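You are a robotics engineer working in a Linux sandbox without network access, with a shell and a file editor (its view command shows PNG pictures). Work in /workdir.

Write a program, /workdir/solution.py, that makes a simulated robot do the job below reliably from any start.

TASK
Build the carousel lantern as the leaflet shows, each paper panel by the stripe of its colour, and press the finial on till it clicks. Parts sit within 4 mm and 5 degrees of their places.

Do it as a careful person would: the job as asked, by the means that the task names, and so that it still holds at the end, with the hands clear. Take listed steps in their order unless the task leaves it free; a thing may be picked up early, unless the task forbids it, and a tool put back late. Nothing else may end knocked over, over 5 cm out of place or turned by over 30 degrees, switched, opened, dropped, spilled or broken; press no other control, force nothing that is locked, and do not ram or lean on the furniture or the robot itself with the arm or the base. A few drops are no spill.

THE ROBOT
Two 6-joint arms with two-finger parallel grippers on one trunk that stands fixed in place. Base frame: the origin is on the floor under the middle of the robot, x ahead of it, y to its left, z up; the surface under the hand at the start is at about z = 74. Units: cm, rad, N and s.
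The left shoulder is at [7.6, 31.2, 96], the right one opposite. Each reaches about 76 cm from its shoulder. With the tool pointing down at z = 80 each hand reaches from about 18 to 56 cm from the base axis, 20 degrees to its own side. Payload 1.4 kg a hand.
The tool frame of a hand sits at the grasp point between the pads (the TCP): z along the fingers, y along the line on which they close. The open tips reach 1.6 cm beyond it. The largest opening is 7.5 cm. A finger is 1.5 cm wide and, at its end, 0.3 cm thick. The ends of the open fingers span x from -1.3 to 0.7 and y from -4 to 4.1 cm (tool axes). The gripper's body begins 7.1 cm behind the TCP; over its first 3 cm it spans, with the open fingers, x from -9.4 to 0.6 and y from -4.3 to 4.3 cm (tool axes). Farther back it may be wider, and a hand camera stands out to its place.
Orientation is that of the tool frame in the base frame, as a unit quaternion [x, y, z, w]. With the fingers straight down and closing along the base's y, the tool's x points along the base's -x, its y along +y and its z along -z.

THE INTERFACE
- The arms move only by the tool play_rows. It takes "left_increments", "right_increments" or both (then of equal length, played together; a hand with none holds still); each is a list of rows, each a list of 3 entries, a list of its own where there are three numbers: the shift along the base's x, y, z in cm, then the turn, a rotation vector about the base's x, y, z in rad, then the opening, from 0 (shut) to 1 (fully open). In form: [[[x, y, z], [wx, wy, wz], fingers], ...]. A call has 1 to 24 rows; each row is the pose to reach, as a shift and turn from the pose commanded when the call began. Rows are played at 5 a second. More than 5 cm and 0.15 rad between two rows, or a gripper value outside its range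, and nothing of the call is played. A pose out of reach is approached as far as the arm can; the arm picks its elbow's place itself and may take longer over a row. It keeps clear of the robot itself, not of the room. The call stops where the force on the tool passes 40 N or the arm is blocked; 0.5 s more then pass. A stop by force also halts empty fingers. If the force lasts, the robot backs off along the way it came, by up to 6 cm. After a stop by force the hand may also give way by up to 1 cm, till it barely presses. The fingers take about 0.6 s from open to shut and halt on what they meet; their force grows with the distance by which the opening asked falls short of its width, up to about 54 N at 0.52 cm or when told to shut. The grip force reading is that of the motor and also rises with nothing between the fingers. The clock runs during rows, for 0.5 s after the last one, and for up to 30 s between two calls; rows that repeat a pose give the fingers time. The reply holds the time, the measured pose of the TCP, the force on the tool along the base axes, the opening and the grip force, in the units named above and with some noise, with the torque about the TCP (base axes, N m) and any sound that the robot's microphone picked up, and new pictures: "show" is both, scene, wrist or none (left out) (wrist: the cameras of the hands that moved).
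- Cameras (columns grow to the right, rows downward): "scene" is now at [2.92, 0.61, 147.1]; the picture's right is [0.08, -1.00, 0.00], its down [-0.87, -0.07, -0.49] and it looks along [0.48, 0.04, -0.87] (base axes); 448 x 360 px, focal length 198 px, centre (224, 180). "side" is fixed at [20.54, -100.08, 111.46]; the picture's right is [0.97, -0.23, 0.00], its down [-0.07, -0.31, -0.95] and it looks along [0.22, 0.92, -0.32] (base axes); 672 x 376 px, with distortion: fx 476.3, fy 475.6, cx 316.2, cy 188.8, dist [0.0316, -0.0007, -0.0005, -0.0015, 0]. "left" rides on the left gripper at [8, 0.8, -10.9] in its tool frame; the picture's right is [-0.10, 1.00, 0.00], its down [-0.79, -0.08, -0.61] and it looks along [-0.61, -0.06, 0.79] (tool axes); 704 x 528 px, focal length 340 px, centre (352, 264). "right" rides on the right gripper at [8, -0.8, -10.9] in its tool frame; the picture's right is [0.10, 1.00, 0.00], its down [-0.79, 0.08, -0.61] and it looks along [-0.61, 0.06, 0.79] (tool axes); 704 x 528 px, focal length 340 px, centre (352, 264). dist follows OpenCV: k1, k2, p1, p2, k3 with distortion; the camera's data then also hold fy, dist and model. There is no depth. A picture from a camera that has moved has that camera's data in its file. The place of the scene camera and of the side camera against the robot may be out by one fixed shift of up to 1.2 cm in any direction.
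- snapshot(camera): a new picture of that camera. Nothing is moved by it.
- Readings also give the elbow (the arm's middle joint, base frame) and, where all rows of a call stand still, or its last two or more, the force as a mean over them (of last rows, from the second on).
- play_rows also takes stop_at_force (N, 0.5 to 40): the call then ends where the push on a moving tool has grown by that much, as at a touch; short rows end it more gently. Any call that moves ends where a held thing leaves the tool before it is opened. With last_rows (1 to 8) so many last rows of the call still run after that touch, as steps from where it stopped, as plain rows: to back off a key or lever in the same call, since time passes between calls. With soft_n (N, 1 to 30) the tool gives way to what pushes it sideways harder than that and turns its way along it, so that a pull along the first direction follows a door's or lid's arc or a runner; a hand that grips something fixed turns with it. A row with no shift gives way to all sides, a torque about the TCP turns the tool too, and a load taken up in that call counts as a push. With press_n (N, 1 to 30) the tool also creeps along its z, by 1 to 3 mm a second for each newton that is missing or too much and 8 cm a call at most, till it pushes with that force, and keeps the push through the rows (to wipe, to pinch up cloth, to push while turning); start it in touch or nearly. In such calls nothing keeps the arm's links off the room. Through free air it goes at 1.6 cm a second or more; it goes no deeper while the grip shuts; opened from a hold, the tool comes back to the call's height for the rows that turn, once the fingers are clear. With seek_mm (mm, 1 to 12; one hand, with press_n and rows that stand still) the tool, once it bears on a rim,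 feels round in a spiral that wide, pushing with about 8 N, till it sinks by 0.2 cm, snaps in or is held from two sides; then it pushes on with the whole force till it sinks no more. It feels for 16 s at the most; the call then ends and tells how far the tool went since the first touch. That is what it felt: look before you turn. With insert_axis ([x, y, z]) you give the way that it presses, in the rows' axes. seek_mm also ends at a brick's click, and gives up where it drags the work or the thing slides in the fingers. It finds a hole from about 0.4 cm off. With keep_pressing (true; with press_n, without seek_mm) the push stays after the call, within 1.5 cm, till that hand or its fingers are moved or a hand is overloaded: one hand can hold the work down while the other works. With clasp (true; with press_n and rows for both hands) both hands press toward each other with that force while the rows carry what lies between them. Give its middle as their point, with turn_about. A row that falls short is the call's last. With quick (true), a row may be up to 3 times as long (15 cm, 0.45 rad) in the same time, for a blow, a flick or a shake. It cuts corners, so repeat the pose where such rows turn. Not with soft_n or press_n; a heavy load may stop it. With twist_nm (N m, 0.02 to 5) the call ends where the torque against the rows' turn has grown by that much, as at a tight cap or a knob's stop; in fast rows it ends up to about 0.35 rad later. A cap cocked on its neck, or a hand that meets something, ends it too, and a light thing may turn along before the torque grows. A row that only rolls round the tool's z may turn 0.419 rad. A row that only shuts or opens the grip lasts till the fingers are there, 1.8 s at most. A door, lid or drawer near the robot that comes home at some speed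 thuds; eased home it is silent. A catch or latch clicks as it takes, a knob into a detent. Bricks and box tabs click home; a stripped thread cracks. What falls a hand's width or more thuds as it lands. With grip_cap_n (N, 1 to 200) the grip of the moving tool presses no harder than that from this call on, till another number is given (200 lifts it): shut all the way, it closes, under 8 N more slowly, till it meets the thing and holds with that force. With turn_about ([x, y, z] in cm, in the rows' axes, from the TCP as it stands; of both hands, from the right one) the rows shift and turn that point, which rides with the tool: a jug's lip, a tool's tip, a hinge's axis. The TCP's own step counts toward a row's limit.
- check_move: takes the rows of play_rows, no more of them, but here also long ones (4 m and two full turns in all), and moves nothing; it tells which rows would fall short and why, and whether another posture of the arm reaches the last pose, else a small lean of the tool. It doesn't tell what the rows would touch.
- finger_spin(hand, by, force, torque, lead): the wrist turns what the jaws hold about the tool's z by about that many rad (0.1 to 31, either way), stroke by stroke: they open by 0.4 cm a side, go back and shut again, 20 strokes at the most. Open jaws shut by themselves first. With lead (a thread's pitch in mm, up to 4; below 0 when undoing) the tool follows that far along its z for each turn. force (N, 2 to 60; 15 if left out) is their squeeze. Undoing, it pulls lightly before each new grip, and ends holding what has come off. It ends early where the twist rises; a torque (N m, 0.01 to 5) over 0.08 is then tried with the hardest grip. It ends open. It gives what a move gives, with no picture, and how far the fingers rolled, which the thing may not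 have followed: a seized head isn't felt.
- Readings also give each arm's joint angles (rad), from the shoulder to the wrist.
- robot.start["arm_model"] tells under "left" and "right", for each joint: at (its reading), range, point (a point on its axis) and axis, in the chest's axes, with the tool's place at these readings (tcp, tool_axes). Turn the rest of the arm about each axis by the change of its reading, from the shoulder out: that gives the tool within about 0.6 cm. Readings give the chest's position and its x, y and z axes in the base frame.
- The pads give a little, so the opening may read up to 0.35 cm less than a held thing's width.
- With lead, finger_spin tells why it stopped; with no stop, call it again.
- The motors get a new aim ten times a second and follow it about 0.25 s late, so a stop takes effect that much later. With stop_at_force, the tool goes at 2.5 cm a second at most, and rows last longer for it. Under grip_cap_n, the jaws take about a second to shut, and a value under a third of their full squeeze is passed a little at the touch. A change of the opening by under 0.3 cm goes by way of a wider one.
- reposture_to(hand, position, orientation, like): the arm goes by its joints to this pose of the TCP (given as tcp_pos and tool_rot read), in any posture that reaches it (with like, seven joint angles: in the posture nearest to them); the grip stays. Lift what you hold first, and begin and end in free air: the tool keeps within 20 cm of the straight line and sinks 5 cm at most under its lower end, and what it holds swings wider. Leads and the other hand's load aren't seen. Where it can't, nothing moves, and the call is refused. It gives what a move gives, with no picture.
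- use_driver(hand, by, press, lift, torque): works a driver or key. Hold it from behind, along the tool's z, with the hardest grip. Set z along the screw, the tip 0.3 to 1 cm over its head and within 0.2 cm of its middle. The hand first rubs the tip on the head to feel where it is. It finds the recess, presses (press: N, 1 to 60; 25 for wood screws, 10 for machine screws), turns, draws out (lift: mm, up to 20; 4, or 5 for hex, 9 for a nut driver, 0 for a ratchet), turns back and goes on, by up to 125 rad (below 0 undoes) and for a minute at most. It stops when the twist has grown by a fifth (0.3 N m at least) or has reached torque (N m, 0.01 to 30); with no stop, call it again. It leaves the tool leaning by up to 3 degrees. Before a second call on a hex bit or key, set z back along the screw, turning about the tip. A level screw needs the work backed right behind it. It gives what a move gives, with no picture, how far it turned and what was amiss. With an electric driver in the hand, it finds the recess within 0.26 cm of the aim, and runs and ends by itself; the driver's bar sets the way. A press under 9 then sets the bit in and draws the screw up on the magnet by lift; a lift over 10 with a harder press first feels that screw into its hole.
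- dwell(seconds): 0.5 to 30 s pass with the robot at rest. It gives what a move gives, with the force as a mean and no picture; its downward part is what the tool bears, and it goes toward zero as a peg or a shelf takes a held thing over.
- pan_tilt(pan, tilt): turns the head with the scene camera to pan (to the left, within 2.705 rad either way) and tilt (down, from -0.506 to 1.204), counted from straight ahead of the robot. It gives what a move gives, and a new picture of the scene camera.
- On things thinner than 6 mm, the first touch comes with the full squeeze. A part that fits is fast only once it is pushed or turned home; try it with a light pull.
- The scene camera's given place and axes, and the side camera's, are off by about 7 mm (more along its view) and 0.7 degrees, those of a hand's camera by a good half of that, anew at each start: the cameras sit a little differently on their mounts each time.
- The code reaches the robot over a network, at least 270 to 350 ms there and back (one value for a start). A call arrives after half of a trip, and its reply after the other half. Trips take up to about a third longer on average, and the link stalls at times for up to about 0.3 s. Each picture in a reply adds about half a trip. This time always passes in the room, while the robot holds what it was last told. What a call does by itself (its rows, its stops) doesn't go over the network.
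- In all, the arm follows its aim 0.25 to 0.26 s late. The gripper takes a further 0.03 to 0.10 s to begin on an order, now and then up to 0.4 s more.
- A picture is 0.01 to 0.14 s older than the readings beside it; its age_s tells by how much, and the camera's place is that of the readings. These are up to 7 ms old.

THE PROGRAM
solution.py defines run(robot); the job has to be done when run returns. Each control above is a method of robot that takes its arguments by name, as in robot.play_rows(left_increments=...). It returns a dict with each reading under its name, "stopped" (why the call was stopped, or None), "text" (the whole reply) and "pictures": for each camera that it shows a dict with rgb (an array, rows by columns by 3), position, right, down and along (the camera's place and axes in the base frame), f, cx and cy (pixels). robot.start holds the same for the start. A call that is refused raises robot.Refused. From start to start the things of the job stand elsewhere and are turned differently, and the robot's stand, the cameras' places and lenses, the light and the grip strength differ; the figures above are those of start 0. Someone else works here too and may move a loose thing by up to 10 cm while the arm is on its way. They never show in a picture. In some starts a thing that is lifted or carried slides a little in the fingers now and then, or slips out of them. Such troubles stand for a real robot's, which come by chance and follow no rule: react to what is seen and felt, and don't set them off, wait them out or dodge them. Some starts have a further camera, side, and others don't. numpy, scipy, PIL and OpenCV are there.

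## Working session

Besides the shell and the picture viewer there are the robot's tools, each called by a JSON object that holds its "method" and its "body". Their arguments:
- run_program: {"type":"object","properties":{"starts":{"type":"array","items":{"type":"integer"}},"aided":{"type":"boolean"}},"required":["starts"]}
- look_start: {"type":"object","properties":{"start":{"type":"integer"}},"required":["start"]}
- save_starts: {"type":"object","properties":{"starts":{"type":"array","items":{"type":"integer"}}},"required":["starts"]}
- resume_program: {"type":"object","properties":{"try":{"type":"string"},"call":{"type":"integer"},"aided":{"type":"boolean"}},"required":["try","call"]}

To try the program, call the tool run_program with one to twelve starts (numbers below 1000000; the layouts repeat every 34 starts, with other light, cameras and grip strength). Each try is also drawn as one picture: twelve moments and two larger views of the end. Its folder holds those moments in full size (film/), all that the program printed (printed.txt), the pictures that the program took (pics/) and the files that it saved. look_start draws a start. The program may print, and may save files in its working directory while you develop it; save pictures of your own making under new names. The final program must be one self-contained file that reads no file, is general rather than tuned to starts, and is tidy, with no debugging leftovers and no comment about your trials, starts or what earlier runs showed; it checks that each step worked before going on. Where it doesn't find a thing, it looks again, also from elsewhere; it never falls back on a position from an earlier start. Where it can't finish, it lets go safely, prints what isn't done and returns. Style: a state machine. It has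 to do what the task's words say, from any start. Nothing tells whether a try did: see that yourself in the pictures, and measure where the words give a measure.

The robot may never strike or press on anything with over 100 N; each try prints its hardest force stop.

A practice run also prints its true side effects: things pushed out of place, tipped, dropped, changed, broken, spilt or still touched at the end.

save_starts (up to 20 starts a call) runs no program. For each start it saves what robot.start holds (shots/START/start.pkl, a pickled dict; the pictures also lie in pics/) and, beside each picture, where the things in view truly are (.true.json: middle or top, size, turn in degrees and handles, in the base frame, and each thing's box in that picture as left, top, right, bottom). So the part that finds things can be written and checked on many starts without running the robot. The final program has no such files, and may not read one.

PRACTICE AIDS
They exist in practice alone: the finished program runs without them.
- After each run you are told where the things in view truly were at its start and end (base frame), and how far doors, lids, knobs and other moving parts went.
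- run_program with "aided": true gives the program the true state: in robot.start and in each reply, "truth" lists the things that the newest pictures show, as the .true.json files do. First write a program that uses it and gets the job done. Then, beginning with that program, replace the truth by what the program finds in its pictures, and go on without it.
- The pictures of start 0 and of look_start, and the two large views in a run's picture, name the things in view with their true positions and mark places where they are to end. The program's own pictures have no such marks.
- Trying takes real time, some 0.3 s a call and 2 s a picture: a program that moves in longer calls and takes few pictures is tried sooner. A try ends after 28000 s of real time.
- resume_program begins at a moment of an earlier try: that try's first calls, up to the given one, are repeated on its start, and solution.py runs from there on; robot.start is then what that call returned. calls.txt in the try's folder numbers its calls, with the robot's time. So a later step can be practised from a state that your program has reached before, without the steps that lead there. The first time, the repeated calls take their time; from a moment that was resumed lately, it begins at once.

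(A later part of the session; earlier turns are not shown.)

{"method": "run_program", "body": {"starts": [136,137,143,146,150,151,154,155,158,169,166,157]}}

```text
start 136: the program ran to its end; ended at 1356 s after 803 calls; force stops 0; side effects: none; picture: runs/022_start136/film.png
truly, at the start (base frame, cm): lantern base middle [43.1, -11.4, 75.4], turned -94.0 degrees; grooved post middle [32.8, 15.5, 83.0], turned -90.0 degrees; grooved post middle [38.6, 15.5, 83.0], turned -90.0 degrees; grooved post middle [44.4, 15.5, 83.0], turned -90.0 degrees; grooved post middle [50.2, 15.5, 83.0], turned -90.0 degrees; green paper panel middle [33.0, 28.0, 81.2], turned -90.0 degrees; red paper panel middle [38.8, 28.0, 81.2], turned -90.0 degrees; blue paper panel middle [44.6, 28.0, 81.2], turned -90.0 degrees; yellow paper panel middle [50.4, 28.0, 81.2], turned -90.0 degrees; tea light middle [55.3, 20.2, 75.3], turned -96.0 degrees; tea light middle [24.0, 23.3, 74.9], turned 148.0 degrees; bamboo spindle middle [50.2, 8.0, 80.4], turned -90.0 degrees; carp carousel middle [41.0, -29.6, 77.6], turned -97.0 degrees; top frame middle [48.9, -48.1, 76.6], turned 105.0 degrees; lotus finial middle [27.7, -20.6, 76.0], turned 179.0 degrees; bamboo board middle [41.5, 19.5, 75.6], turned -90.0 degrees
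truly, at the end (base frame, cm): lantern base middle [43.1, -11.4, 75.4], turned -94.0 degrees; grooved post middle [49.7, -18.9, 83.0], turned 86.0 degrees; grooved post middle [50.5, -4.9, 83.1], turned 177.0 degrees; grooved post middle [35.6, -18.0, 83.1], turned -3.0 degrees; grooved post middle [36.5, -4.0, 83.0], turned -94.0 degrees; green paper panel middle [50.1, -11.8, 83.2], turned -94.0 degrees; red paper panel middle [36.1, -10.9, 83.2], turned -94.0 degrees; blue paper panel middle [43.5, -4.4, 83.2], turned -4.0 degrees; yellow paper panel middle [42.7, -18.4, 83.2], turned 176.0 degrees; tea light middle [42.9, -15.1, 77.1], turned -70.0 degrees; tea light middle [43.3, -7.9, 77.1], turned 146.0 degrees; bamboo spindle middle [43.1, -11.4, 80.4], turned -168.0 degrees; carp carousel middle [43.0, -11.4, 85.3], turned -104.0 degrees; top frame middle [43.1, -11.4, 90.7], turned 87.0 degrees; lotus finial middle [43.1, -11.4, 92.7], turned 178.0 degrees; bamboo board middle [42.6, -43.0, 77.3], turned -86.0 degrees
The lantern is built and the finial has clicked.

start 137: the program ran to its end; ended at 1190 s after 738 calls; force stops 0; side effects: none; picture: runs/022_start137/film.png
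truly, at the start (base frame, cm): lantern base middle [45.4, -6.4, 75.4], turned -109.0 degrees; grooved post middle [37.8, 20.5, 83.0], turned -90.0 degrees; grooved post middle [43.6, 20.5, 83.0], turned -90.0 degrees; grooved post middle [49.4, 20.5, 83.0], turned -90.0 degrees; grooved post middle [55.2, 20.5, 83.0], turned -90.0 degrees; green paper panel middle [38.0, 33.0, 81.2], turned -90.0 degrees; red paper panel middle [43.8, 33.0, 81.2], turned -90.0 degrees; blue paper panel middle [49.6, 33.0, 81.2], turned -90.0 degrees; yellow paper panel middle [55.4, 33.0, 81.2], turned -90.0 degrees; tea light middle [44.2, 15.1, 75.7], turned -159.0 degrees; tea light middle [28.8, -9.7, 74.9], turned -17.0 degrees; bamboo spindle middle [55.2, 13.0, 80.4], turned -90.0 degrees; carp carousel middle [51.4, -28.0, 79.9], turned -85.0 degrees; top frame middle [47.4, -49.3, 76.6], turned 116.0 degrees; lotus finial middle [41.3, -31.3, 76.8], turned -107.0 degrees; bamboo board middle [47.8, -38.9, 77.3], turned -85.0 degrees
truly, at the end (base frame, cm): lantern base middle [45.4, -6.4, 75.4], turned -109.0 degrees; grooved post middle [49.8, -15.3, 83.0], turned 71.0 degrees; grooved post middle [54.3, -2.1, 83.1], turned 162.0 degrees; grooved post middle [36.5, -10.8, 83.1], turned -19.0 degrees; grooved post middle [41.0, 2.5, 83.0], turned -109.0 degrees; green paper panel middle [52.0, -8.7, 83.2], turned -109.0 degrees; red paper panel middle [38.7, -4.1, 83.2], turned 71.0 degrees; blue paper panel middle [47.7, 0.2, 83.2], turned 161.0 degrees; yellow paper panel middle [43.1, -13.0, 83.2], turned 161.0 degrees; tea light middle [46.6, -2.9, 77.1], turned -157.0 degrees; tea light middle [44.3, -9.8, 77.1], turned -36.0 degrees; bamboo spindle middle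 [45.4, -6.4, 80.4], turned 176.0 degrees; carp carousel middle [45.3, -6.4, 85.3], turned -100.0 degrees; top frame middle [45.4, -6.5, 90.7], turned 161.0 degrees; lotus finial middle [45.4, -6.5, 92.7], turned -79.0 degrees; bamboo board middle [47.8, -38.9, 77.3], turned -85.0 degrees
The lantern is built and the finial has clicked.

start 143: the program ran to its end; ended at 2151 s after 1385 calls; force stops 0; side effects: none; picture: runs/022_start143/film.png
truly, at the start (base frame, cm): lantern base middle [46.2, -18.0, 75.4], turned -93.0 degrees; grooved post middle [37.8, 10.5, 83.0], turned -90.0 degrees; grooved post middle [43.6, 10.5, 83.0], turned -90.0 degrees; grooved post middle [49.4, 10.5, 83.0], turned -90.0 degrees; grooved post middle [55.2, 10.5, 83.0], turned -90.0 degrees; green paper panel middle [38.0, 23.0, 81.2], turned -90.0 degrees; red paper panel middle [43.8, 23.0, 81.2], turned -90.0 degrees; blue paper panel middle [49.6, 23.0, 81.2], turned -90.0 degrees; yellow paper panel middle [55.4, 23.0, 81.2], turned -90.0 degrees; tea light middle [28.9, 16.7, 74.9], turned 35.0 degrees; tea light middle [35.8, 36.1, 74.9], turned -140.0 degrees; bamboo spindle middle [55.2, 3.0, 80.4], turned -90.0 degrees; carp carousel middle [42.6, -37.6, 77.6], turned 7.0 degrees; top frame middle [48.6, -59.0, 76.6], turned -31.0 degrees; lotus finial middle [30.0, -37.0, 76.0], turned -77.0 degrees; bamboo board middle [46.5, 14.5, 75.6], turned -90.0 degrees
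truly, at the end (base frame, cm): lantern base middle [44.7, -15.9, 75.4], turned -93.0 degrees; grooved post middle [51.4, -23.3, 83.1], turned 86.0 degrees; grooved post middle [52.1, -9.3, 83.0], turned 177.0 degrees; grooved post middle [37.3, -22.6, 83.0], turned -3.0 degrees; grooved post middle [38.1, -8.5, 83.1], turned -93.0 degrees; green paper panel middle [51.8, -16.3, 83.2], turned -93.0 degrees; red paper panel middle [37.7, -15.6, 83.2], turned -94.0 degrees; blue paper panel middle [45.1, -8.9, 83.2], turned -3.0 degrees; yellow paper panel middle [44.3, -22.9, 83.2], turned 177.0 degrees; tea light middle [44.6, -19.6, 77.1], turned 52.0 degrees; tea light middle [45.0, -12.4, 77.1], turned 117.0 degrees; bamboo spindle middle [44.7, -15.9, 80.4], turned -21.0 degrees; carp carousel middle [44.7, -15.9, 85.3], turned 8.0 degrees; top frame middle [44.7, -15.9, 90.7], turned -3.0 degrees; lotus finial middle [44.7, -15.9, 92.7], turned -85.0 degrees; bamboo board middle [47.3, -49.7, 77.3], turned -87.0 degrees
The lantern is built and the finial has clicked.

start 146: the program ran to its end; ended at 1596 s after 994 calls; force stops 0; side effects: none; picture: runs/022_start146/film.png
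truly, at the start (base frame, cm): lantern base middle [48.5, -10.3, 75.4], turned -88.0 degrees; grooved post middle [37.8, 15.5, 83.0], turned -90.0 degrees; grooved post middle [43.6, 15.5, 83.0], turned -90.0 degrees; grooved post middle [49.4, 15.5, 83.0], turned -90.0 degrees; grooved post middle [55.2, 15.5, 83.0], turned -90.0 degrees; green paper panel middle [38.0, 28.0, 81.2], turned -90.0 degrees; red paper panel middle [43.8, 28.0, 81.2], turned -90.0 degrees; blue paper panel middle [49.6, 28.0, 81.2], turned -90.0 degrees; yellow paper panel middle [55.4, 28.0, 81.2], turned -90.0 degrees; tea light middle [30.3, -14.7, 74.9], turned 60.0 degrees; tea light middle [37.5, 41.3, 74.9], turned 47.0 degrees; bamboo spindle middle [55.2, 8.0, 80.4], turned -90.0 degrees; carp carousel middle [47.7, -32.6, 79.9], turned -91.0 degrees; top frame middle [44.4, -53.6, 76.6], turned 149.0 degrees; lotus finial middle [32.6, -22.5, 76.0], turned -114.0 degrees; bamboo board middle [46.5, 19.5, 75.6], turned -90.0 degrees
truly, at the end (base frame, cm): lantern base middle [42.4, -10.6, 75.4], turned -89.0 degrees; grooved post middle [49.5, -17.4, 83.0], turned 92.0 degrees; grooved post middle [49.2, -3.5, 83.1], turned -179.0 degrees; grooved post middle [35.6, -17.8, 83.1], turned 1.0 degrees; grooved post middle [35.2, -3.8, 83.0], turned -88.0 degrees; green paper panel middle [49.4, -10.4, 83.2], turned -89.0 degrees; red paper panel middle [35.4, -10.8, 83.2], turned -89.0 degrees; blue paper panel middle [42.2, -3.6, 83.2], turned 1.0 degrees; yellow paper panel middle [42.6, -17.6, 83.2], turned -179.0 degrees; tea light middle [42.4, -7.1, 77.1], turned 63.0 degrees; tea light middle [42.6, -14.2, 77.1], turned -8.0 degrees; bamboo spindle middle [42.4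, -10.6, 80.4], turned -179.0 degrees; carp carousel middle [42.3, -10.6, 85.3], turned -95.0 degrees; top frame middle [42.5, -10.6, 90.7], turned -88.0 degrees; lotus finial middle [42.5, -10.6, 92.7], turned 94.0 degrees; bamboo board middle [43.0, -43.0, 77.3], turned -91.0 degrees
The lantern is built and the finial has clicked.

start 150: the program ran to its end; ended at 1536 s after 872 calls; force stops 0; side effects: none; picture: runs/022_start150/film.png
truly, at the start (base frame, cm): lantern base middle [49.7, -2.4, 75.4], turned 97.0 degrees; grooved post middle [38.2, 26.9, 83.0], turned -94.0 degrees; grooved post middle [44.0, 26.5, 83.0], turned -94.0 degrees; grooved post middle [49.8, 26.1, 83.0], turned -94.0 degrees; grooved post middle [55.5, 25.7, 83.0], turned -94.0 degrees; green paper panel middle [39.2, 39.4, 81.2], turned -94.0 degrees; red paper panel middle [45.0, 39.0, 81.2], turned -94.0 degrees; blue paper panel middle [50.8, 38.6, 81.2], turned -94.0 degrees; yellow paper panel middle [56.6, 38.2, 81.2], turned -94.0 degrees; tea light middle [60.6, 36.5, 75.6], turned 166.0 degrees; tea light middle [34.2, 5.6, 74.9], turned -109.0 degrees; bamboo spindle middle [55.0, 18.2, 80.4], turned -94.0 degrees; carp carousel middle [49.2, -22.5, 79.9], turned -88.0 degrees; top frame middle [51.6, -46.6, 76.4], turned 28.0 degrees; lotus finial middle [35.1, -20.3, 76.8], turned -130.0 degrees; bamboo board middle [47.1, 30.3, 75.6], turned -94.0 degrees
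truly, at the end (base frame, cm): lantern base middle [46.1, -0.2, 75.4], turned 97.0 degrees; grooved post middle [53.9, -6.4, 83.1], turned 97.0 degrees; grooved post middle [52.3, 7.5, 83.0], turned -174.0 degrees; grooved post middle [40.0, -8.0, 83.0], turned 7.0 degrees; grooved post middle [38.4, 6.0, 83.1], turned -83.0 degrees; green paper panel middle [39.1, -1.0, 83.2], turned 97.0 degrees; red paper panel middle [53.1, 0.6, 83.2], turned 97.0 degrees; blue paper panel middle [47.0, -7.2, 83.2], turned -173.0 degrees; yellow paper panel middle [45.4, 6.8, 83.2], turned -173.0 degrees; tea light middle [45.8, 3.3, 77.1], turned -21.0 degrees; tea light middle [46.6, -3.8, 77.1], turned 112.0 degrees; bamboo spindle middle [46.1, -0.2, 80.4], turned -168.0 degrees; carp carousel middle [46.1, -0.1, 85.3], turned -96.0 degrees; top frame middle [46.2, -0.2, 90.7], turned 7.0 degrees; lotus finial middle [46.2, -0.2, 92.7], turned -129.0 degrees; bamboo board middle [45.0, -33.1, 77.3], turned -88.0 degrees
The lantern is built and the finial has clicked.

start 151: the program ran to its end; ended at 1286 s after 815 calls; force stops 0; side effects: none; picture: runs/022_start151/film.png
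truly, at the start (base frame, cm): lantern base middle [49.5, -6.0, 75.4], turned -89.0 degrees; grooved post middle [37.8, 20.5, 83.0], turned -90.0 degrees; grooved post middle [43.6, 20.5, 83.0], turned -90.0 degrees; grooved post middle [49.4, 20.5, 83.0], turned -90.0 degrees; grooved post middle [55.2, 20.5, 83.0], turned -90.0 degrees; green paper panel middle [38.0, 33.0, 81.2], turned -90.0 degrees; red paper panel middle [43.8, 33.0, 81.2], turned -90.0 degrees; blue paper panel middle [49.6, 33.0, 81.2], turned -90.0 degrees; yellow paper panel middle [55.4, 33.0, 81.2], turned -90.0 degrees; tea light middle [32.1, -9.6, 74.9], turned -6.0 degrees; tea light middle [30.9, 12.6, 74.9], turned -48.0 degrees; bamboo spindle middle [55.2, 13.0, 80.4], turned -90.0 degrees; carp carousel middle [56.2, -27.4, 77.8], turned -102.0 degrees; top frame middle [46.0, -47.9, 76.6], turned 174.0 degrees; lotus finial middle [38.7, -19.9, 76.0], turned -96.0 degrees; bamboo board middle [46.5, 24.5, 75.6], turned -90.0 degrees
truly, at the end (base frame, cm): lantern base middle [43.5, -3.7, 75.4], turned -88.0 degrees; grooved post middle [50.9, -10.3, 83.1], turned 92.0 degrees; grooved post middle [50.2, 3.7, 83.0], turned -178.0 degrees; grooved post middle [36.8, -10.9, 83.0], turned 3.0 degrees; grooved post middle [36.2, 3.1, 83.1], turned -88.0 degrees; green paper panel middle [50.5, -3.3, 83.2], turned -87.0 degrees; red paper panel middle [36.5, -3.9, 83.2], turned 93.0 degrees; blue paper panel middle [43.3, 3.4, 83.2], turned -178.0 degrees; yellow paper panel middle [43.9, -10.6, 83.2], turned 2.0 degrees; tea light middle [43.5, -0.1, 77.1], turned 42.0 degrees; tea light middle [43.8, -7.2, 77.1], turned -113.0 degrees; bamboo spindle middle [43.5, -3.6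, 80.4], turned -164.0 degrees; carp carousel middle [43.5, -3.7, 85.3], turned -101.0 degrees; top frame middle [43.6, -3.6, 90.7], turned -88.0 degrees; lotus finial middle [43.6, -3.6, 92.7], turned -179.0 degrees; bamboo board middle [47.0, -38.8, 77.3], turned -91.0 degrees
The lantern is built and the finial has clicked.

start 154: the program ran to its end; ended at 1383 s after 885 calls; force stops 0; side effects: none; picture: runs/022_start154/film.png
truly, at the start (base frame, cm): lantern base middle [48.9, -7.9, 75.4], turned -99.0 degrees; grooved post middle [37.8, 20.5, 83.0], turned -90.0 degrees; grooved post middle [43.6, 20.5, 83.0], turned -90.0 degrees; grooved post middle [49.4, 20.5, 83.0], turned -90.0 degrees; grooved post middle [55.2, 20.5, 83.0], turned -90.0 degrees; green paper panel middle [38.0, 33.0, 81.2], turned -90.0 degrees; red paper panel middle [43.8, 33.0, 81.2], turned -90.0 degrees; blue paper panel middle [49.6, 33.0, 81.2], turned -90.0 degrees; yellow paper panel middle [55.4, 33.0, 81.2], turned -90.0 degrees; tea light middle [30.3, 8.1, 74.9], turned -93.0 degrees; tea light middle [32.7, -14.9, 74.9], turned -178.0 degrees; bamboo spindle middle [55.2, 13.0, 80.4], turned -90.0 degrees; carp carousel middle [43.5, -28.3, 77.6], turned -28.0 degrees; top frame middle [45.0, -49.6, 76.6], turned 1.0 degrees; lotus finial middle [28.3, -25.6, 75.4], turned 90.0 degrees; bamboo board middle [46.5, 24.5, 75.6], turned -90.0 degrees
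truly, at the end (base frame, cm): lantern base middle [47.5, -8.0, 75.4], turned -99.0 degrees; grooved post middle [53.4, -16.0, 83.0], turned 81.0 degrees; grooved post middle [55.6, -2.2, 83.1], turned 171.0 degrees; grooved post middle [39.5, -13.9, 83.0], turned -9.0 degrees; grooved post middle [41.7, 0.0, 83.1], turned -99.0 degrees; green paper panel middle [54.5, -9.1, 83.2], turned -99.0 degrees; red paper panel middle [40.6, -6.9, 83.2], turned 81.0 degrees; blue paper panel middle [48.6, -1.0, 83.2], turned 171.0 degrees; yellow paper panel middle [46.4, -15.0, 83.2], turned 171.0 degrees; tea light middle [47.1, -11.5, 77.1], turned 138.0 degrees; tea light middle [48.2, -4.5, 77.1], turned -126.0 degrees; bamboo spindle middle [47.5, -8.0, 80.4], turned -174.0 degrees; carp carousel middle [47.5, -8.0, 85.3], turned -33.0 degrees; top frame middle [47.5, -8.0, 90.7], turned 81.0 degrees; lotus finial middle [47.5, -8.0, 92.7], turned -68.0 degrees; bamboo board middle [44.9, -39.3, 77.3], turned -90.0 degrees
The lantern is built and the finial has clicked.

start 155: the program ran to its end; ended at 1241 s after 756 calls; force stops 0; side effects: none; picture: runs/022_start155/film.png
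truly, at the start (base frame, cm): lantern base middle [41.4, -13.8, 75.4], turned 177.0 degrees; grooved post middle [38.8, 13.7, 83.0], turned -78.0 degrees; grooved post middle [44.4, 14.9, 83.0], turned -78.0 degrees; grooved post middle [50.1, 16.1, 83.0], turned -78.0 degrees; grooved post middle [55.8, 17.3, 83.0], turned -78.0 degrees; green paper panel middle [36.3, 26.0, 81.2], turned -78.0 degrees; red paper panel middle [42.0, 27.2, 81.2], turned -78.0 degrees; blue paper panel middle [47.7, 28.4, 81.2], turned -78.0 degrees; yellow paper panel middle [53.3, 29.6, 81.2], turned -78.0 degrees; tea light middle [33.1, 16.8, 75.4], turned -146.0 degrees; tea light middle [64.1, 15.3, 74.9], turned 138.0 degrees; bamboo spindle middle [57.3, 10.0, 80.4], turned -78.0 degrees; carp carousel middle [50.5, -34.6, 79.9], turned -95.0 degrees; top frame middle [48.6, -58.1, 76.4], turned 7.0 degrees; lotus finial middle [35.0, -35.2, 76.8], turned -153.0 degrees; bamboo board middle [45.1, -44.6, 77.3], turned -95.0 degrees
truly, at the end (base frame, cm): lantern base middle [41.4, -13.8, 75.4], turned 177.0 degrees; grooved post middle [48.0, -21.3, 83.0], turned 86.0 degrees; grooved post middle [48.8, -7.2, 83.0], turned 176.0 degrees; grooved post middle [34.0, -20.4, 83.0], turned -4.0 degrees; grooved post middle [34.8, -6.4, 83.0], turned -93.0 degrees; green paper panel middle [41.0, -20.9, 83.2], turned 177.0 degrees; red paper panel middle [41.8, -6.8, 83.2], turned -4.0 degrees; blue paper panel middle [48.4, -14.2, 83.2], turned -93.0 degrees; yellow paper panel middle [34.4, -13.4, 83.2], turned -93.0 degrees; tea light middle [44.9, -14.1, 77.1], turned 104.0 degrees; tea light middle [37.8, -13.5, 77.1], turned 125.0 degrees; bamboo spindle middle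 [41.4, -13.8, 80.4], turned -94.0 degrees; carp carousel middle [41.4, -13.8, 85.3], turned -160.0 degrees; top frame middle [41.4, -13.8, 90.7], turned 87.0 degrees; lotus finial middle [41.4, -13.8, 92.7], turned -66.0 degrees; bamboo board middle [45.1, -44.6, 77.3], turned -95.0 degrees
The lantern is built and the finial has clicked.

start 158: the program ran to its end; ended at 1317 s after 782 calls; force stops 0; side effects: none; picture: runs/022_start158/film.png
truly, at the start (base frame, cm): lantern base middle [48.9, -5.4, 75.4], turned -85.0 degrees; grooved post middle [37.8, 20.5, 83.0], turned -90.0 degrees; grooved post middle [43.6, 20.5, 83.0], turned -90.0 degrees; grooved post middle [49.4, 20.5, 83.0], turned -90.0 degrees; grooved post middle [55.2, 20.5, 83.0], turned -90.0 degrees; green paper panel middle [38.0, 33.0, 81.2], turned -90.0 degrees; red paper panel middle [43.8, 33.0, 81.2], turned -90.0 degrees; blue paper panel middle [49.6, 33.0, 81.2], turned -90.0 degrees; yellow paper panel middle [55.4, 33.0, 81.2], turned -90.0 degrees; tea light middle [30.2, 18.7, 74.9], turned 161.0 degrees; tea light middle [73.6, 37.7, 74.9], turned -114.0 degrees; bamboo spindle middle [55.2, 13.0, 80.4], turned -90.0 degrees; carp carousel middle [53.1, -23.7, 77.8], turned -14.0 degrees; top frame middle [50.6, -50.2, 76.3], turned -97.0 degrees; lotus finial middle [43.7, -21.9, 76.8], turned -79.0 degrees; bamboo board middle [44.4, -36.4, 77.3], turned -86.0 degrees
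truly, at the end (base frame, cm): lantern base middle [42.2, -5.8, 75.4], turned -86.0 degrees; grooved post middle [49.7, -12.3, 83.0], turned 95.0 degrees; grooved post middle [48.6, 1.7, 83.0], turned -176.0 degrees; grooved post middle [35.7, -13.4, 83.0], turned 4.0 degrees; grooved post middle [34.7, 0.6, 83.0], turned -85.0 degrees; green paper panel middle [49.2, -5.3, 83.2], turned 95.0 degrees; red paper panel middle [35.2, -6.3, 83.2], turned 94.0 degrees; blue paper panel middle [41.6, 1.1, 83.2], turned -176.0 degrees; yellow paper panel middle [42.8, -12.8, 83.2], turned 5.0 degrees; tea light middle [42.0, -2.3, 77.1], turned -158.0 degrees; tea light middle [42.6, -9.4, 77.1], turned 152.0 degrees; bamboo spindle middle [42.2, -5.8, 80.4], turned -152.0 degrees; carp carousel middle [42.1, -5.8, 85.3], turned -8.0 degrees; top frame middle [42.2, -5.8, 90.7], turned 4.0 degrees; lotus finial middle [42.2, -5.8, 92.7], turned -83.0 degrees; bamboo board middle [44.4, -36.4, 77.3], turned -86.0 degrees
The lantern is built and the finial has clicked.

start 169: the program ran to its end; ended at 1488 s after 862 calls; force stops 0; side effects: none; picture: runs/022_start169/film.png
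truly, at the start (base frame, cm): lantern base middle [43.8, -5.6, 75.4], turned -81.0 degrees; grooved post middle [37.8, 20.5, 83.0], turned -90.0 degrees; grooved post middle [43.6, 20.5, 83.0], turned -90.0 degrees; grooved post middle [49.4, 20.5, 83.0], turned -90.0 degrees; grooved post middle [55.2, 20.5, 83.0], turned -90.0 degrees; green paper panel middle [38.0, 33.0, 81.2], turned -90.0 degrees; red paper panel middle [43.8, 33.0, 81.2], turned -90.0 degrees; blue paper panel middle [49.6, 33.0, 81.2], turned -90.0 degrees; yellow paper panel middle [55.4, 33.0, 81.2], turned -90.0 degrees; tea light middle [66.1, 23.7, 74.9], turned -58.0 degrees; tea light middle [27.5, 15.5, 74.9], turned 146.0 degrees; bamboo spindle middle [55.2, 13.0, 80.4], turned -90.0 degrees; carp carousel middle [46.4, -25.8, 77.8], turned -40.0 degrees; top frame middle [42.5, -45.2, 76.6], turned 81.0 degrees; lotus finial middle [30.4, -31.2, 76.0], turned -146.0 degrees; bamboo board middle [46.5, -38.5, 77.3], turned -90.0 degrees
truly, at the end (base frame, cm): lantern base middle [43.8, -5.6, 75.4], turned -81.0 degrees; grooved post middle [51.9, -11.4, 83.1], turned 99.0 degrees; grooved post middle [49.6, 2.4, 83.0], turned -170.0 degrees; grooved post middle [38.0, -13.6, 83.0], turned 9.0 degrees; grooved post middle [35.8, 0.2, 83.0], turned -81.0 degrees; green paper panel middle [50.7, -4.5, 83.2], turned -81.0 degrees; red paper panel middle [36.9, -6.7, 83.2], turned 99.0 degrees; blue paper panel middle [42.7, 1.2, 83.2], turned -171.0 degrees; yellow paper panel middle [44.9, -12.5, 83.2], turned 9.0 degrees; tea light middle [43.3, -2.0, 77.1], turned 34.0 degrees; tea light middle [44.3, -9.2, 77.1], turned 177.0 degrees; bamboo spindle middle [43.8, -5.7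, 80.4], turned 174.0 degrees; carp carousel middle [43.8, -5.6, 85.3], turned -24.0 degrees; top frame middle [43.8, -5.6, 90.7], turned 99.0 degrees; lotus finial middle [43.8, -5.6, 92.7], turned -135.0 degrees; bamboo board middle [46.5, -38.5, 77.3], turned -90.0 degrees
truly, parts that move: racket key slides from 0 (shut) to 2 (open) mm: -0 at the start, -0 to -0 on the way, -0 at the end
The lantern is built and the finial has clicked.

start 166: the program ran to its end; ended at 1285 s after 774 calls; force stops 0; side effects: none; picture: runs/022_start166/film.png
truly, at the start (base frame, cm): lantern base middle [54.8, -3.0, 75.4], turned -100.0 degrees; grooved post middle [42.8, 25.5, 83.0], turned -90.0 degrees; grooved post middle [48.6, 25.5, 83.0], turned -90.0 degrees; grooved post middle [54.4, 25.5, 83.0], turned -90.0 degrees; grooved post middle [60.2, 25.5, 83.0], turned -90.0 degrees; green paper panel middle [43.0, 38.0, 81.2], turned -90.0 degrees; red paper panel middle [48.8, 38.0, 81.2], turned -90.0 degrees; blue paper panel middle [54.6, 38.0, 81.2], turned -90.0 degrees; yellow paper panel middle [60.4, 38.0, 81.2], turned -90.0 degrees; tea light middle [35.6, -2.8, 74.9], turned -36.0 degrees; tea light middle [36.1, 18.2, 74.9], turned -57.0 degrees; bamboo spindle middle [60.2, 18.0, 80.4], turned -90.0 degrees; carp carousel middle [53.2, -24.4, 79.9], turned -96.0 degrees; top frame middle [43.7, -39.5, 76.6], turned 77.0 degrees; lotus finial middle [44.5, -19.2, 76.8], turned -55.0 degrees; bamboo board middle [47.7, -34.4, 77.3], turned -96.0 degrees
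truly, at the end (base frame, cm): lantern base middle [44.6, -3.3, 75.4], turned -101.0 degrees; grooved post middle [50.1, -11.5, 83.1], turned 79.0 degrees; grooved post middle [52.8, 2.2, 83.1], turned 169.0 degrees; grooved post middle [36.3, -8.7, 83.0], turned -11.0 degrees; grooved post middle [39.1, 5.0, 83.1], turned -101.0 degrees; green paper panel middle [51.5, -4.6, 83.2], turned 79.0 degrees; red paper panel middle [37.7, -1.8, 83.2], turned 78.0 degrees; blue paper panel middle [46.0, 3.6, 83.2], turned 168.0 degrees; yellow paper panel middle [43.2, -10.2, 83.2], turned 169.0 degrees; tea light middle [44.0, -6.8, 77.1], turned -41.0 degrees; tea light middle [45.4, 0.2, 77.1], turned -72.0 degrees; bamboo spindle middle [44.6, -3.2, 80.4], turned -177.0 degrees; carp carousel middle [44.5, -3.3, 85.3], turned -62.0 degrees; top frame middle [44.6, -3.3, 90.7], turned 79.0 degrees; lotus finial middle [44.6, -3.3, 92.7], turned -66.0 degrees; bamboo board middle [47.7, -34.4, 77.3], turned -96.0 degrees
The lantern is built and the finial has clicked.

start 157: the program ran to its end; ended at 1315 s after 768 calls; force stops 0; side effects: none; picture: runs/022_start157/film.png
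truly, at the start (base frame, cm): lantern base middle [32.8, -1.7, 75.4], turned -70.0 degrees; grooved post middle [27.8, 25.5, 83.0], turned -90.0 degrees; grooved post middle [33.6, 25.5, 83.0], turned -90.0 degrees; grooved post middle [39.4, 25.5, 83.0], turned -90.0 degrees; grooved post middle [45.2, 25.5, 83.0], turned -90.0 degrees; green paper panel middle [28.0, 38.0, 81.2], turned -90.0 degrees; red paper panel middle [33.8, 38.0, 81.2], turned -90.0 degrees; blue paper panel middle [39.6, 38.0, 81.2], turned -90.0 degrees; yellow paper panel middle [45.4, 38.0, 81.2], turned -90.0 degrees; tea light middle [20.5, 30.6, 74.9], turned -17.0 degrees; tea light middle [60.2, 41.6, 74.9], turned 102.0 degrees; bamboo spindle middle [45.2, 18.0, 80.4], turned -90.0 degrees; carp carousel middle [42.8, -22.7, 79.9], turned -90.0 degrees; top frame middle [37.0, -49.0, 76.2], turned -157.0 degrees; lotus finial middle [21.3, -20.1, 76.0], turned 112.0 degrees; bamboo board middle [36.5, 29.5, 75.6], turned -90.0 degrees
truly, at the end (base frame, cm): lantern base middle [32.8, -1.7, 75.4], turned -70.0 degrees; grooved post middle [41.7, -6.0, 83.0], turned 110.0 degrees; grooved post middle [28.5, -10.7, 83.0], turned 20.0 degrees; grooved post middle [37.0, 7.2, 83.0], turned -160.0 degrees; grooved post middle [23.9, 2.5, 83.0], turned -71.0 degrees; green paper panel middle [39.4, 0.6, 83.2], turned 110.0 degrees; red paper panel middle [26.2, -4.1, 83.2], turned 109.0 degrees; blue paper panel middle [30.5, 4.9, 83.2], turned -160.0 degrees; yellow paper panel middle [35.2, -8.4, 83.2], turned 20.0 degrees; tea light middle [34.1, -5.2, 77.1], turned -100.0 degrees; bamboo spindle middle [32.8, -1.7, 80.4], turned -172.0 degrees; carp carousel middle [32.8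, -1.7, 85.3], turned -68.0 degrees; top frame middle [32.9, -1.8, 90.7], turned -160.0 degrees; lotus finial middle [32.9, -1.8, 92.7], turned 42.0 degrees; bamboo board middle [36.2, 29.4, 75.6], turned -89.0 degrees; bamboo board middle [38.3, -33.2, 77.3], turned -90.0 degrees
The lantern is built and the finial has clicked.
```

```bash
cd /workdir; grep -H "TROUBLE\|SKIP" runs/022_*/log.txt | cut -c1-170; echo; grep ">> CHECK tea" runs/022_start157/log.txt; grep -H ">> END" runs/022_*/log.txt | cut -c1-120 | awk 'NR%6==0'
```

```text
runs/022_start136/log.txt:  24 TROUBLE Trouble('the left arm was stopped on its way')
runs/022_start136/log.txt: 250 TROUBLE Trouble('the hand does not get to the tea light 1')
runs/022_start143/log.txt: 935 TROUBLE Trouble('the post 3 does not go into its place')
runs/022_start143/log.txt: 991 TROUBLE Trouble('the post 3 is not seen where it was')
runs/022_start143/log.txt:1197 TROUBLE Changed('the green panel has slid in the fingers')
runs/022_start143/log.txt:1400 TROUBLE Trouble('the green panel does not sit right')
runs/022_start146/log.txt: 904 TROUBLE Trouble('the green panel does not go into its place')
runs/022_start146/log.txt:1027 TROUBLE Trouble('the green panel does not go into its place')
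runs/022_start150/log.txt: 258 TROUBLE Trouble('the tea light 2 is not found')
runs/022_start154/log.txt: 612 TROUBLE Changed('the post 3 has slid in the fingers')
runs/022_start155/log.txt: 815 TROUBLE Changed('the base has moved')
runs/022_start157/log.txt: 311 TROUBLE Changed('the tea light 1 has slid in the fingers')
runs/022_start169/log.txt: 876 TROUBLE Changed('the green panel has slid in the fingers')

 211 >> CHECK tea light 2 True mm[-0.8 0.8 0.3] deg[0.1 0.0 -0.0]
 348 >> CHECK tea light 1 True mm[-0.7 0.1 0.2] deg[-0.0 0.2 0.0]
runs/022_start136/log.txt:1356 >> END finial mm[-0.0 0.4 1.0] deg[0.3 -0.3 -0.0]
runs/022_start137/log.txt:1190 >> END finial mm[0.1 0.1 0.5] deg[-0.5 -0.9 -0.0]
runs/022_start143/log.txt:2151 >> END finial mm[-0.4 -0.8 1.2] deg[-0.2 0.1 -0.0]
runs/022_start146/log.txt:1596 >> END finial mm[-0.2 -0.0 0.5] deg[0.1 0.6 -0.0]
runs/022_start150/log.txt:1536 >> END finial mm[0.1 -0.2 0.4] deg[-0.4 -0.2 0.0]
runs/022_start151/log.txt:1285 >> END finial mm[0.2 -0.0 0.5] deg[-0.1 0.2 -0.0]
runs/022_start154/log.txt:1383 >> END finial mm[0.3 -0.3 0.1] deg[-0.3 -0.5 0.0]
runs/022_start155/log.txt:1241 >> END finial mm[-0.0 -0.0 0.5] deg[-0.3 0.1 0.0]
runs/022_start157/log.txt:1315 >> END finial mm[0.2 0.1 0.7] deg[0.3 -0.1 -0.0]
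runs/022_start158/log.txt:1317 >> END finial mm[0.2 0.1 0.7] deg[0.2 -0.2 -0.0]
runs/022_start166/log.txt:1285 >> END finial mm[0.1 0.0 0.8] deg[-0.1 -0.4 0.0]
runs/022_start169/log.txt:1488 >> END finial mm[0.1 0.3 0.6] deg[0.0 -0.4 0.0]
```

View /workdir/runs/022_start157/film.png

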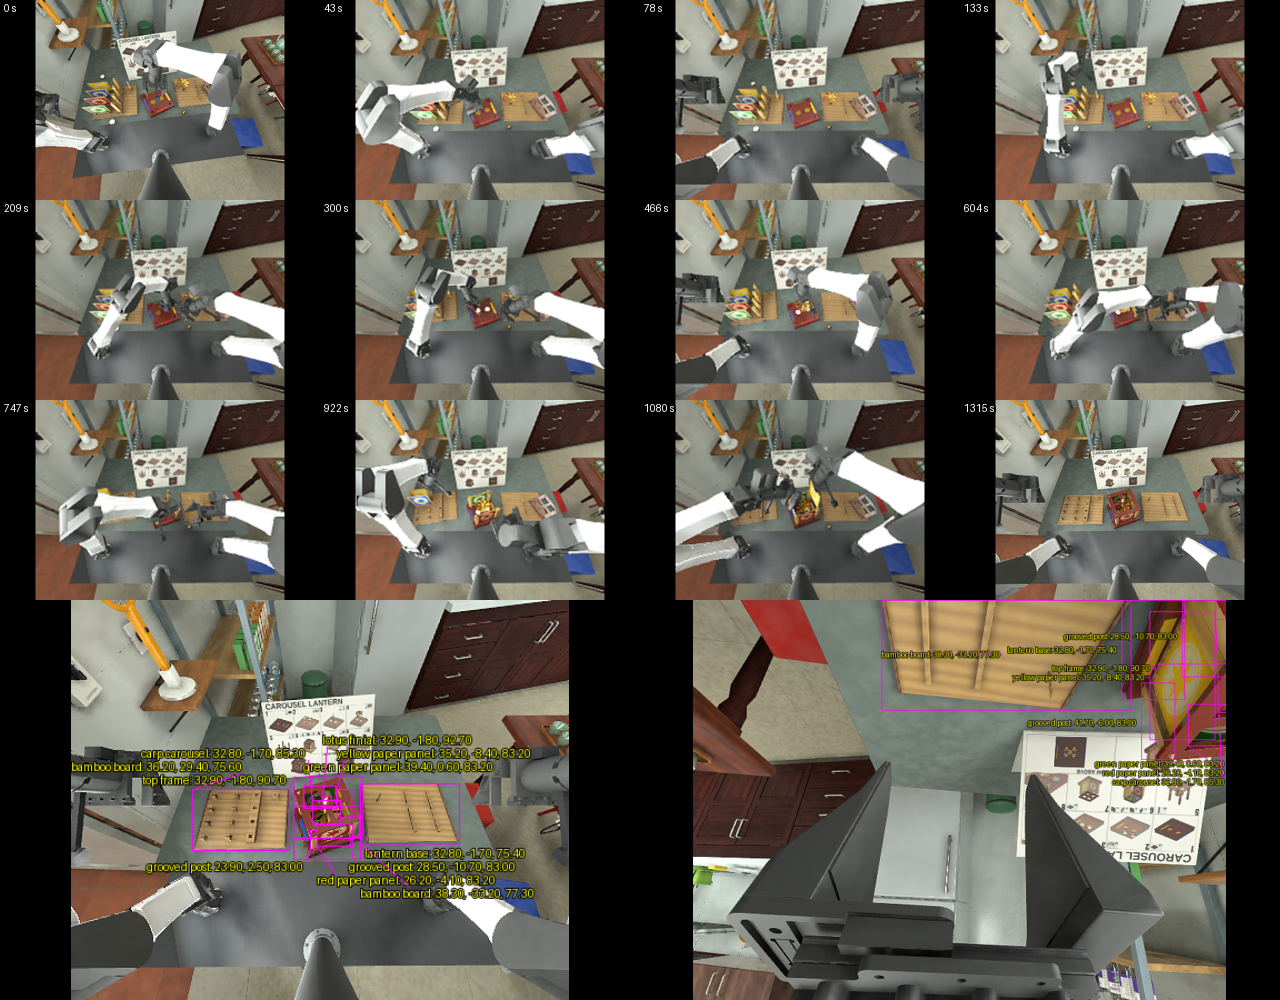

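```bash
cd /workdir && cat lg.sh; grep -n "NOTE" runs/022_start136/log.txt | head; B=022 ./lg.sh 136 0 40 | head -60; echo ......; B=022 ./lg.sh 136 232 262 | head -60
```

```text
awk -v a=$2 -v b=$3 '$1>=a && $1<=b' runs/${B:-015}_start$1/log.txt | grep -E "==|>>|TROUBLE|way |pick|held|MISS|regain|dragged|grip|FOUND|find|NOTE.*(reach|stopped)$4" | grep -v -E "== (FIT|SEAT|RECOVER|CHECK)" | cut -c1-170
27:  23 NOTE call 8 play_rows ["left hand out of reach, approached as far as the arm can: row 14 (row 14: the arm can't take that pose from this posture; short by 3.1 cm and 0.087 rad)"] None
183: 249 NOTE call 88 play_rows ["right hand out of reach, approached as far as the arm can: row 10 (row 10: the arm would meet the robot's body; short by 0.8 cm and 0.0 rad)"] None
1473:1325 NOTE call 785 play_rows ['heard: snap'] None
   0 == SURVEY None cpu 0.87
  10     FOUND base 0.89 -0.27 True mm[436.1 -116.1 768.0] deg[-0.0 0.0 -3.1]
  10     FOUND rack 0.87 -0.25 True mm[416.6 190.7 748.0] deg[0.0 0.0 0.8]
  10     FOUND leaflet 0.99 -0.35 True mm[629.1 -87.7 737.2] deg[0.9 29.2 -1.7]
  10     FOUND table 1.00 -0.60 True mm[615.9 -126.7 740.0] deg[-0.0 -0.0 0.3]
  10     FOUND tray 0.83 -0.21 True mm[435.5 -434.0 748.0] deg[0.0 -0.0 4.7]
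  10     FOUND top frame 0.98 -0.36 True mm[499.7 -484.0 757.5] deg[-0.4 -0.2 15.4]
  23 NOTE call 8 play_rows ["left hand out of reach, approached as far as the arm can: row 14 (row 14: the arm can't take that pose from this posture; short by 3.1 cm and
  24 TROUBLE Trouble('the left arm was stopped on its way')
  24 == SURVEY None cpu 9.47
......
 249 NOTE call 88 play_rows ["right hand out of reach, approached as far as the arm can: row 10 (row 10: the arm would meet the robot's body; short by 0.8 cm and 0.0 rad)
 250 TROUBLE Trouble('the hand does not get to the tea light 1')
 250 == CHOOSE tea light 1 cpu 74.67
 250 pick tea light 1 1.39 left
 250 == TAKE tea light 1 cpu 77.80
```

```bash
cd /workdir && grep -h "==\|>>\|TROUBLE\|NOTE\|way\|pick" runs/022_start143/log.txt | awk '$1>=800 && $1<=1560' | cut -c1-170; grep -c NOTE runs/022_*/log.txt; grep -h NOTE runs/022_*/log.txt | cut -c1-200 | grep -v "snap" | head -30
```

```text
 823 >> FIT lean post 3 mm[14.8 -11.4 17.0] deg[2.8 -20.6 -14.8] [1.9 3.7]
 823 == FIT post 3 cpu 140.68
 860 >> FIT stir post 3 mm[13.6 -12.3 20.8] deg[9.9 -19.7 -14.8] [1.8 4.1]
 860 == FIT post 3 cpu 143.42
 899 >> FIT stir post 3 mm[15.0 -10.4 17.3] deg[3.4 -19.6 -14.6] [1.8 3.7]
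 899 == FIT post 3 cpu 146.40
 935 >> FIT lean post 3 mm[12.6 -5.8 0.7] deg[9.5 -21.7 -19.2] [1.4 2.1]
 935 TROUBLE Trouble('the post 3 does not go into its place')
 935 == RECOVER post 3 cpu 150.22
 940 NOTE call 569 play_rows ['right hand out of reach, approached as far as the arm can: row 1 (row 1: joint 5 at its end (1 is at the shoulder); short by 3.1 cm and 0.0
 945 == BRING post 3 cpu 151.70
 945 way inf inf 1 slack 1.00
 945 == SET_DOWN post 3 cpu 151.95
 976 == CHOOSE post 3 cpu 152.90
 976 == FIND post 3 cpu 152.90
 980 == CHOOSE post 3 cpu 153.73
 980 pick post 3 4.62 right
 980 == TAKE post 3 cpu 153.89
 991 TROUBLE Trouble('the post 3 is not seen where it was')
 991 == RECOVER post 3 cpu 154.27
 991 == CHOOSE post 3 cpu 154.28
 991 == FIND post 3 cpu 154.28
 996 == CHOOSE post 3 cpu 155.32
 996 pick post 3 5.05 right
 996 == TAKE post 3 cpu 155.48
1014 == BRING post 3 cpu 156.14
1014 way 0.24 0.24 1 slack 0.00
1028 == FIT post 3 cpu 157.98
1055 >> FIT stir post 3 mm[0.3 0.3 -12.8] deg[0.2 -2.5 -0.7] [0.  0.7]
1055 == SEAT post 3 cpu 160.62
1058 >> SEAT post 3 mm[-0.2 0.4 0.3] deg[-0.1 -1.0 -0.4] 0.04 0.03 [ 2.6 -2.3 -1. ]
1058 == RELEASE post 3 cpu 160.97
1064 == CHECK post 3 cpu 160.99
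1064 >> CHECK post 3 True mm[-0.2 0.2 -0.5] deg[-0.1 0.1 0.0]
1064 == CHOOSE post 3 cpu 161.28
1064 pick post 4 1.78 left
1064 == TAKE post 4 cpu 161.61
1082 == BRING post 4 cpu 162.26
1082 way 0.00 0.00 1 slack 0.00
1100 == FIT post 4 cpu 164.31
1115 >> FIT stir post 4 mm[-2.8 -0.4 -0.2] deg[1.3 2.2 0.6] [0.3 2. ]
1118 == FIT post 4 cpu 167.03
1133 >> FIT stir post 4 mm[-0.2 1.0 -13.0] deg[0.8 1.2 0.3] [0.1 0.7]
1133 == SEAT post 4 cpu 169.03
1136 >> SEAT post 4 mm[0.6 0.3 1.2] deg[0.4 0.3 -0.2] 0.07 0.12 [ 3.  -5.2  0.7]
1136 == RELEASE post 4 cpu 169.41
1142 == CHECK post 4 cpu 169.43
1142 >> CHECK post 4 True mm[0.4 0.2 -0.0] deg[0.1 -0.0 -0.3]
1142 == CHOOSE post 4 cpu 170.27
1142 pick green panel 7.75 right
1142 == TAKE green panel cpu 170.54
1177 == BRING green panel cpu 171.90
1177 way 5.84 5.84 1 slack 0.00
1197 TROUBLE Changed('the green panel has slid in the fingers')
1197 == RECOVER green panel cpu 176.40
1200 == BRING green panel cpu 176.41
1200 way 3.51 3.51 1 slack 0.00
1205 == FIT green panel cpu 177.33
1224 >> FIT plain green panel mm[0.1 2.2 -0.3] deg[0.2 0.9 0.7] [ 0.2 13. ]
1227 == FIT green panel cpu 178.56
1245 >> FIT rock green panel mm[-3.8 -2.8 -11.0] deg[-0.9 2.9 0.1] [ 0.5 12. ]
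1249 == FIT green panel cpu 183.64
1284 >> FIT plain green panel mm[1.3 1.9 -0.2] deg[-0.1 1.9 0.7] [ 0.3 13. ]
1287 == FIT green panel cpu 188.36
1316 >> FIT stir green panel mm[-0.1 -7.4 -1.3] deg[-1.0 1.6 0.6] [ 0.7 13. ]
1319 == FIT green panel cpu 193.91
1350 >> FIT plain green panel mm[0.3 -0.5 -11.5] deg[-0.5 2.9 0.2] [ 0.1 11.9]
1350 == SEAT green panel cpu 201.27
1353 >> SEAT green panel mm[0.1 -0.3 87.6] deg[-0.0 0.3 0.1] 0.03 8.77 [ 7.6 -1.3  1.6]
1353 == SEAT green panel cpu 201.60
1357 >> SEAT green panel mm[0.2 -0.7 59.5] deg[-0.1 -0.0 0.1] 0.08 5.96 [ 8.1 -1.9  0.3]
1357 == SEAT green panel cpu 201.85
1360 >> SEAT green panel mm[0.1 -0.3 29.7] deg[-0.0 -0.0 0.1] 0.03 2.97 [ 0.2 -1.1  2.4]
1360 == SEAT green panel cpu 202.14
1364 >> SEAT green panel mm[0.3 -0.2 1.1] deg[-0.0 0.1 0.2] 0.06 0.12 [ 0.  -0.1  2.1]
1364 == RELEASE green panel cpu 202.38
1372 == CHECK green panel cpu 202.41
1400 >> CHECK green panel True mm[-4.8 -1.1 5.0] deg[1.0 2.0 -0.1]
1400 TROUBLE Trouble('the green panel does not sit right')
1400 == RECOVER green panel cpu 209.63
1400 == CHOOSE green panel cpu 209.63
1400 pick green panel 8.21 right
1400 == TAKE green panel cpu 209.76
1432 == BRING green panel cpu 211.26
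1432 way 5.73 5.73 1 slack 0.00
1448 == FIT green panel cpu 216.31
1486 >> FIT plain green panel mm[-1.3 1.4 -0.2] deg[0.0 2.2 0.8] [ 0.3 13. ]
1489 == FIT green panel cpu 223.76
1526 >> FIT rock green panel mm[-2.6 2.4 -0.5] deg[0.1 3.4 0.6] [ 0.4 13. ]
1529 == FIT green panel cpu 228.39
runs/022_start136/log.txt:3
runs/022_start137/log.txt:1
runs/022_start143/log.txt:2
runs/022_start146/log.txt:1
runs/022_start150/log.txt:1
runs/022_start151/log.txt:1
runs/022_start154/log.txt:1
runs/022_start155/log.txt:1
runs/022_start157/log.txt:1
runs/022_start158/log.txt:1
runs/022_start166/log.txt:1
runs/022_start169/log.txt:1
  23 NOTE call 8 play_rows ["left hand out of reach, approached as far as the arm can: row 14 (row 14: the arm can't take that pose from this posture; short by 3.1 cm and 0.087 rad)"] None
 249 NOTE call 88 play_rows ["right hand out of reach, approached as far as the arm can: row 10 (row 10: the arm would meet the robot's body; short by 0.8 cm and 0.0 rad)"] None
 940 NOTE call 569 play_rows ['right hand out of reach, approached as far as the arm can: row 1 (row 1: joint 5 at its end (1 is at the shoulder); short by 3.1 cm and 0.087 rad)'] None
```

```bash
cd /workdir && grep "PIC\|== " runs/022_start157/log.txt | grep -A6 "== CHECK post" | tail -8; ls runs/022_start157/film | head -20
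```

```text
--
 754 == CHECK post 4 cpu 135.40
 754   PIC 176 left call 416
 754   PIC 177 right call 417
 754 == CHOOSE post 4 cpu 135.81
 754 == TAKE green panel cpu 136.10
 760   PIC 178 left call 420
 763   PIC 179 left call 422
00_0s.png
01_43s.png
02_78s.png
03_133s.png
04_209s.png
05_300s.png
06_466s.png
07_604s.png
08_747s.png
09_922s.png
10_1080s.png
11_1315s.png
```

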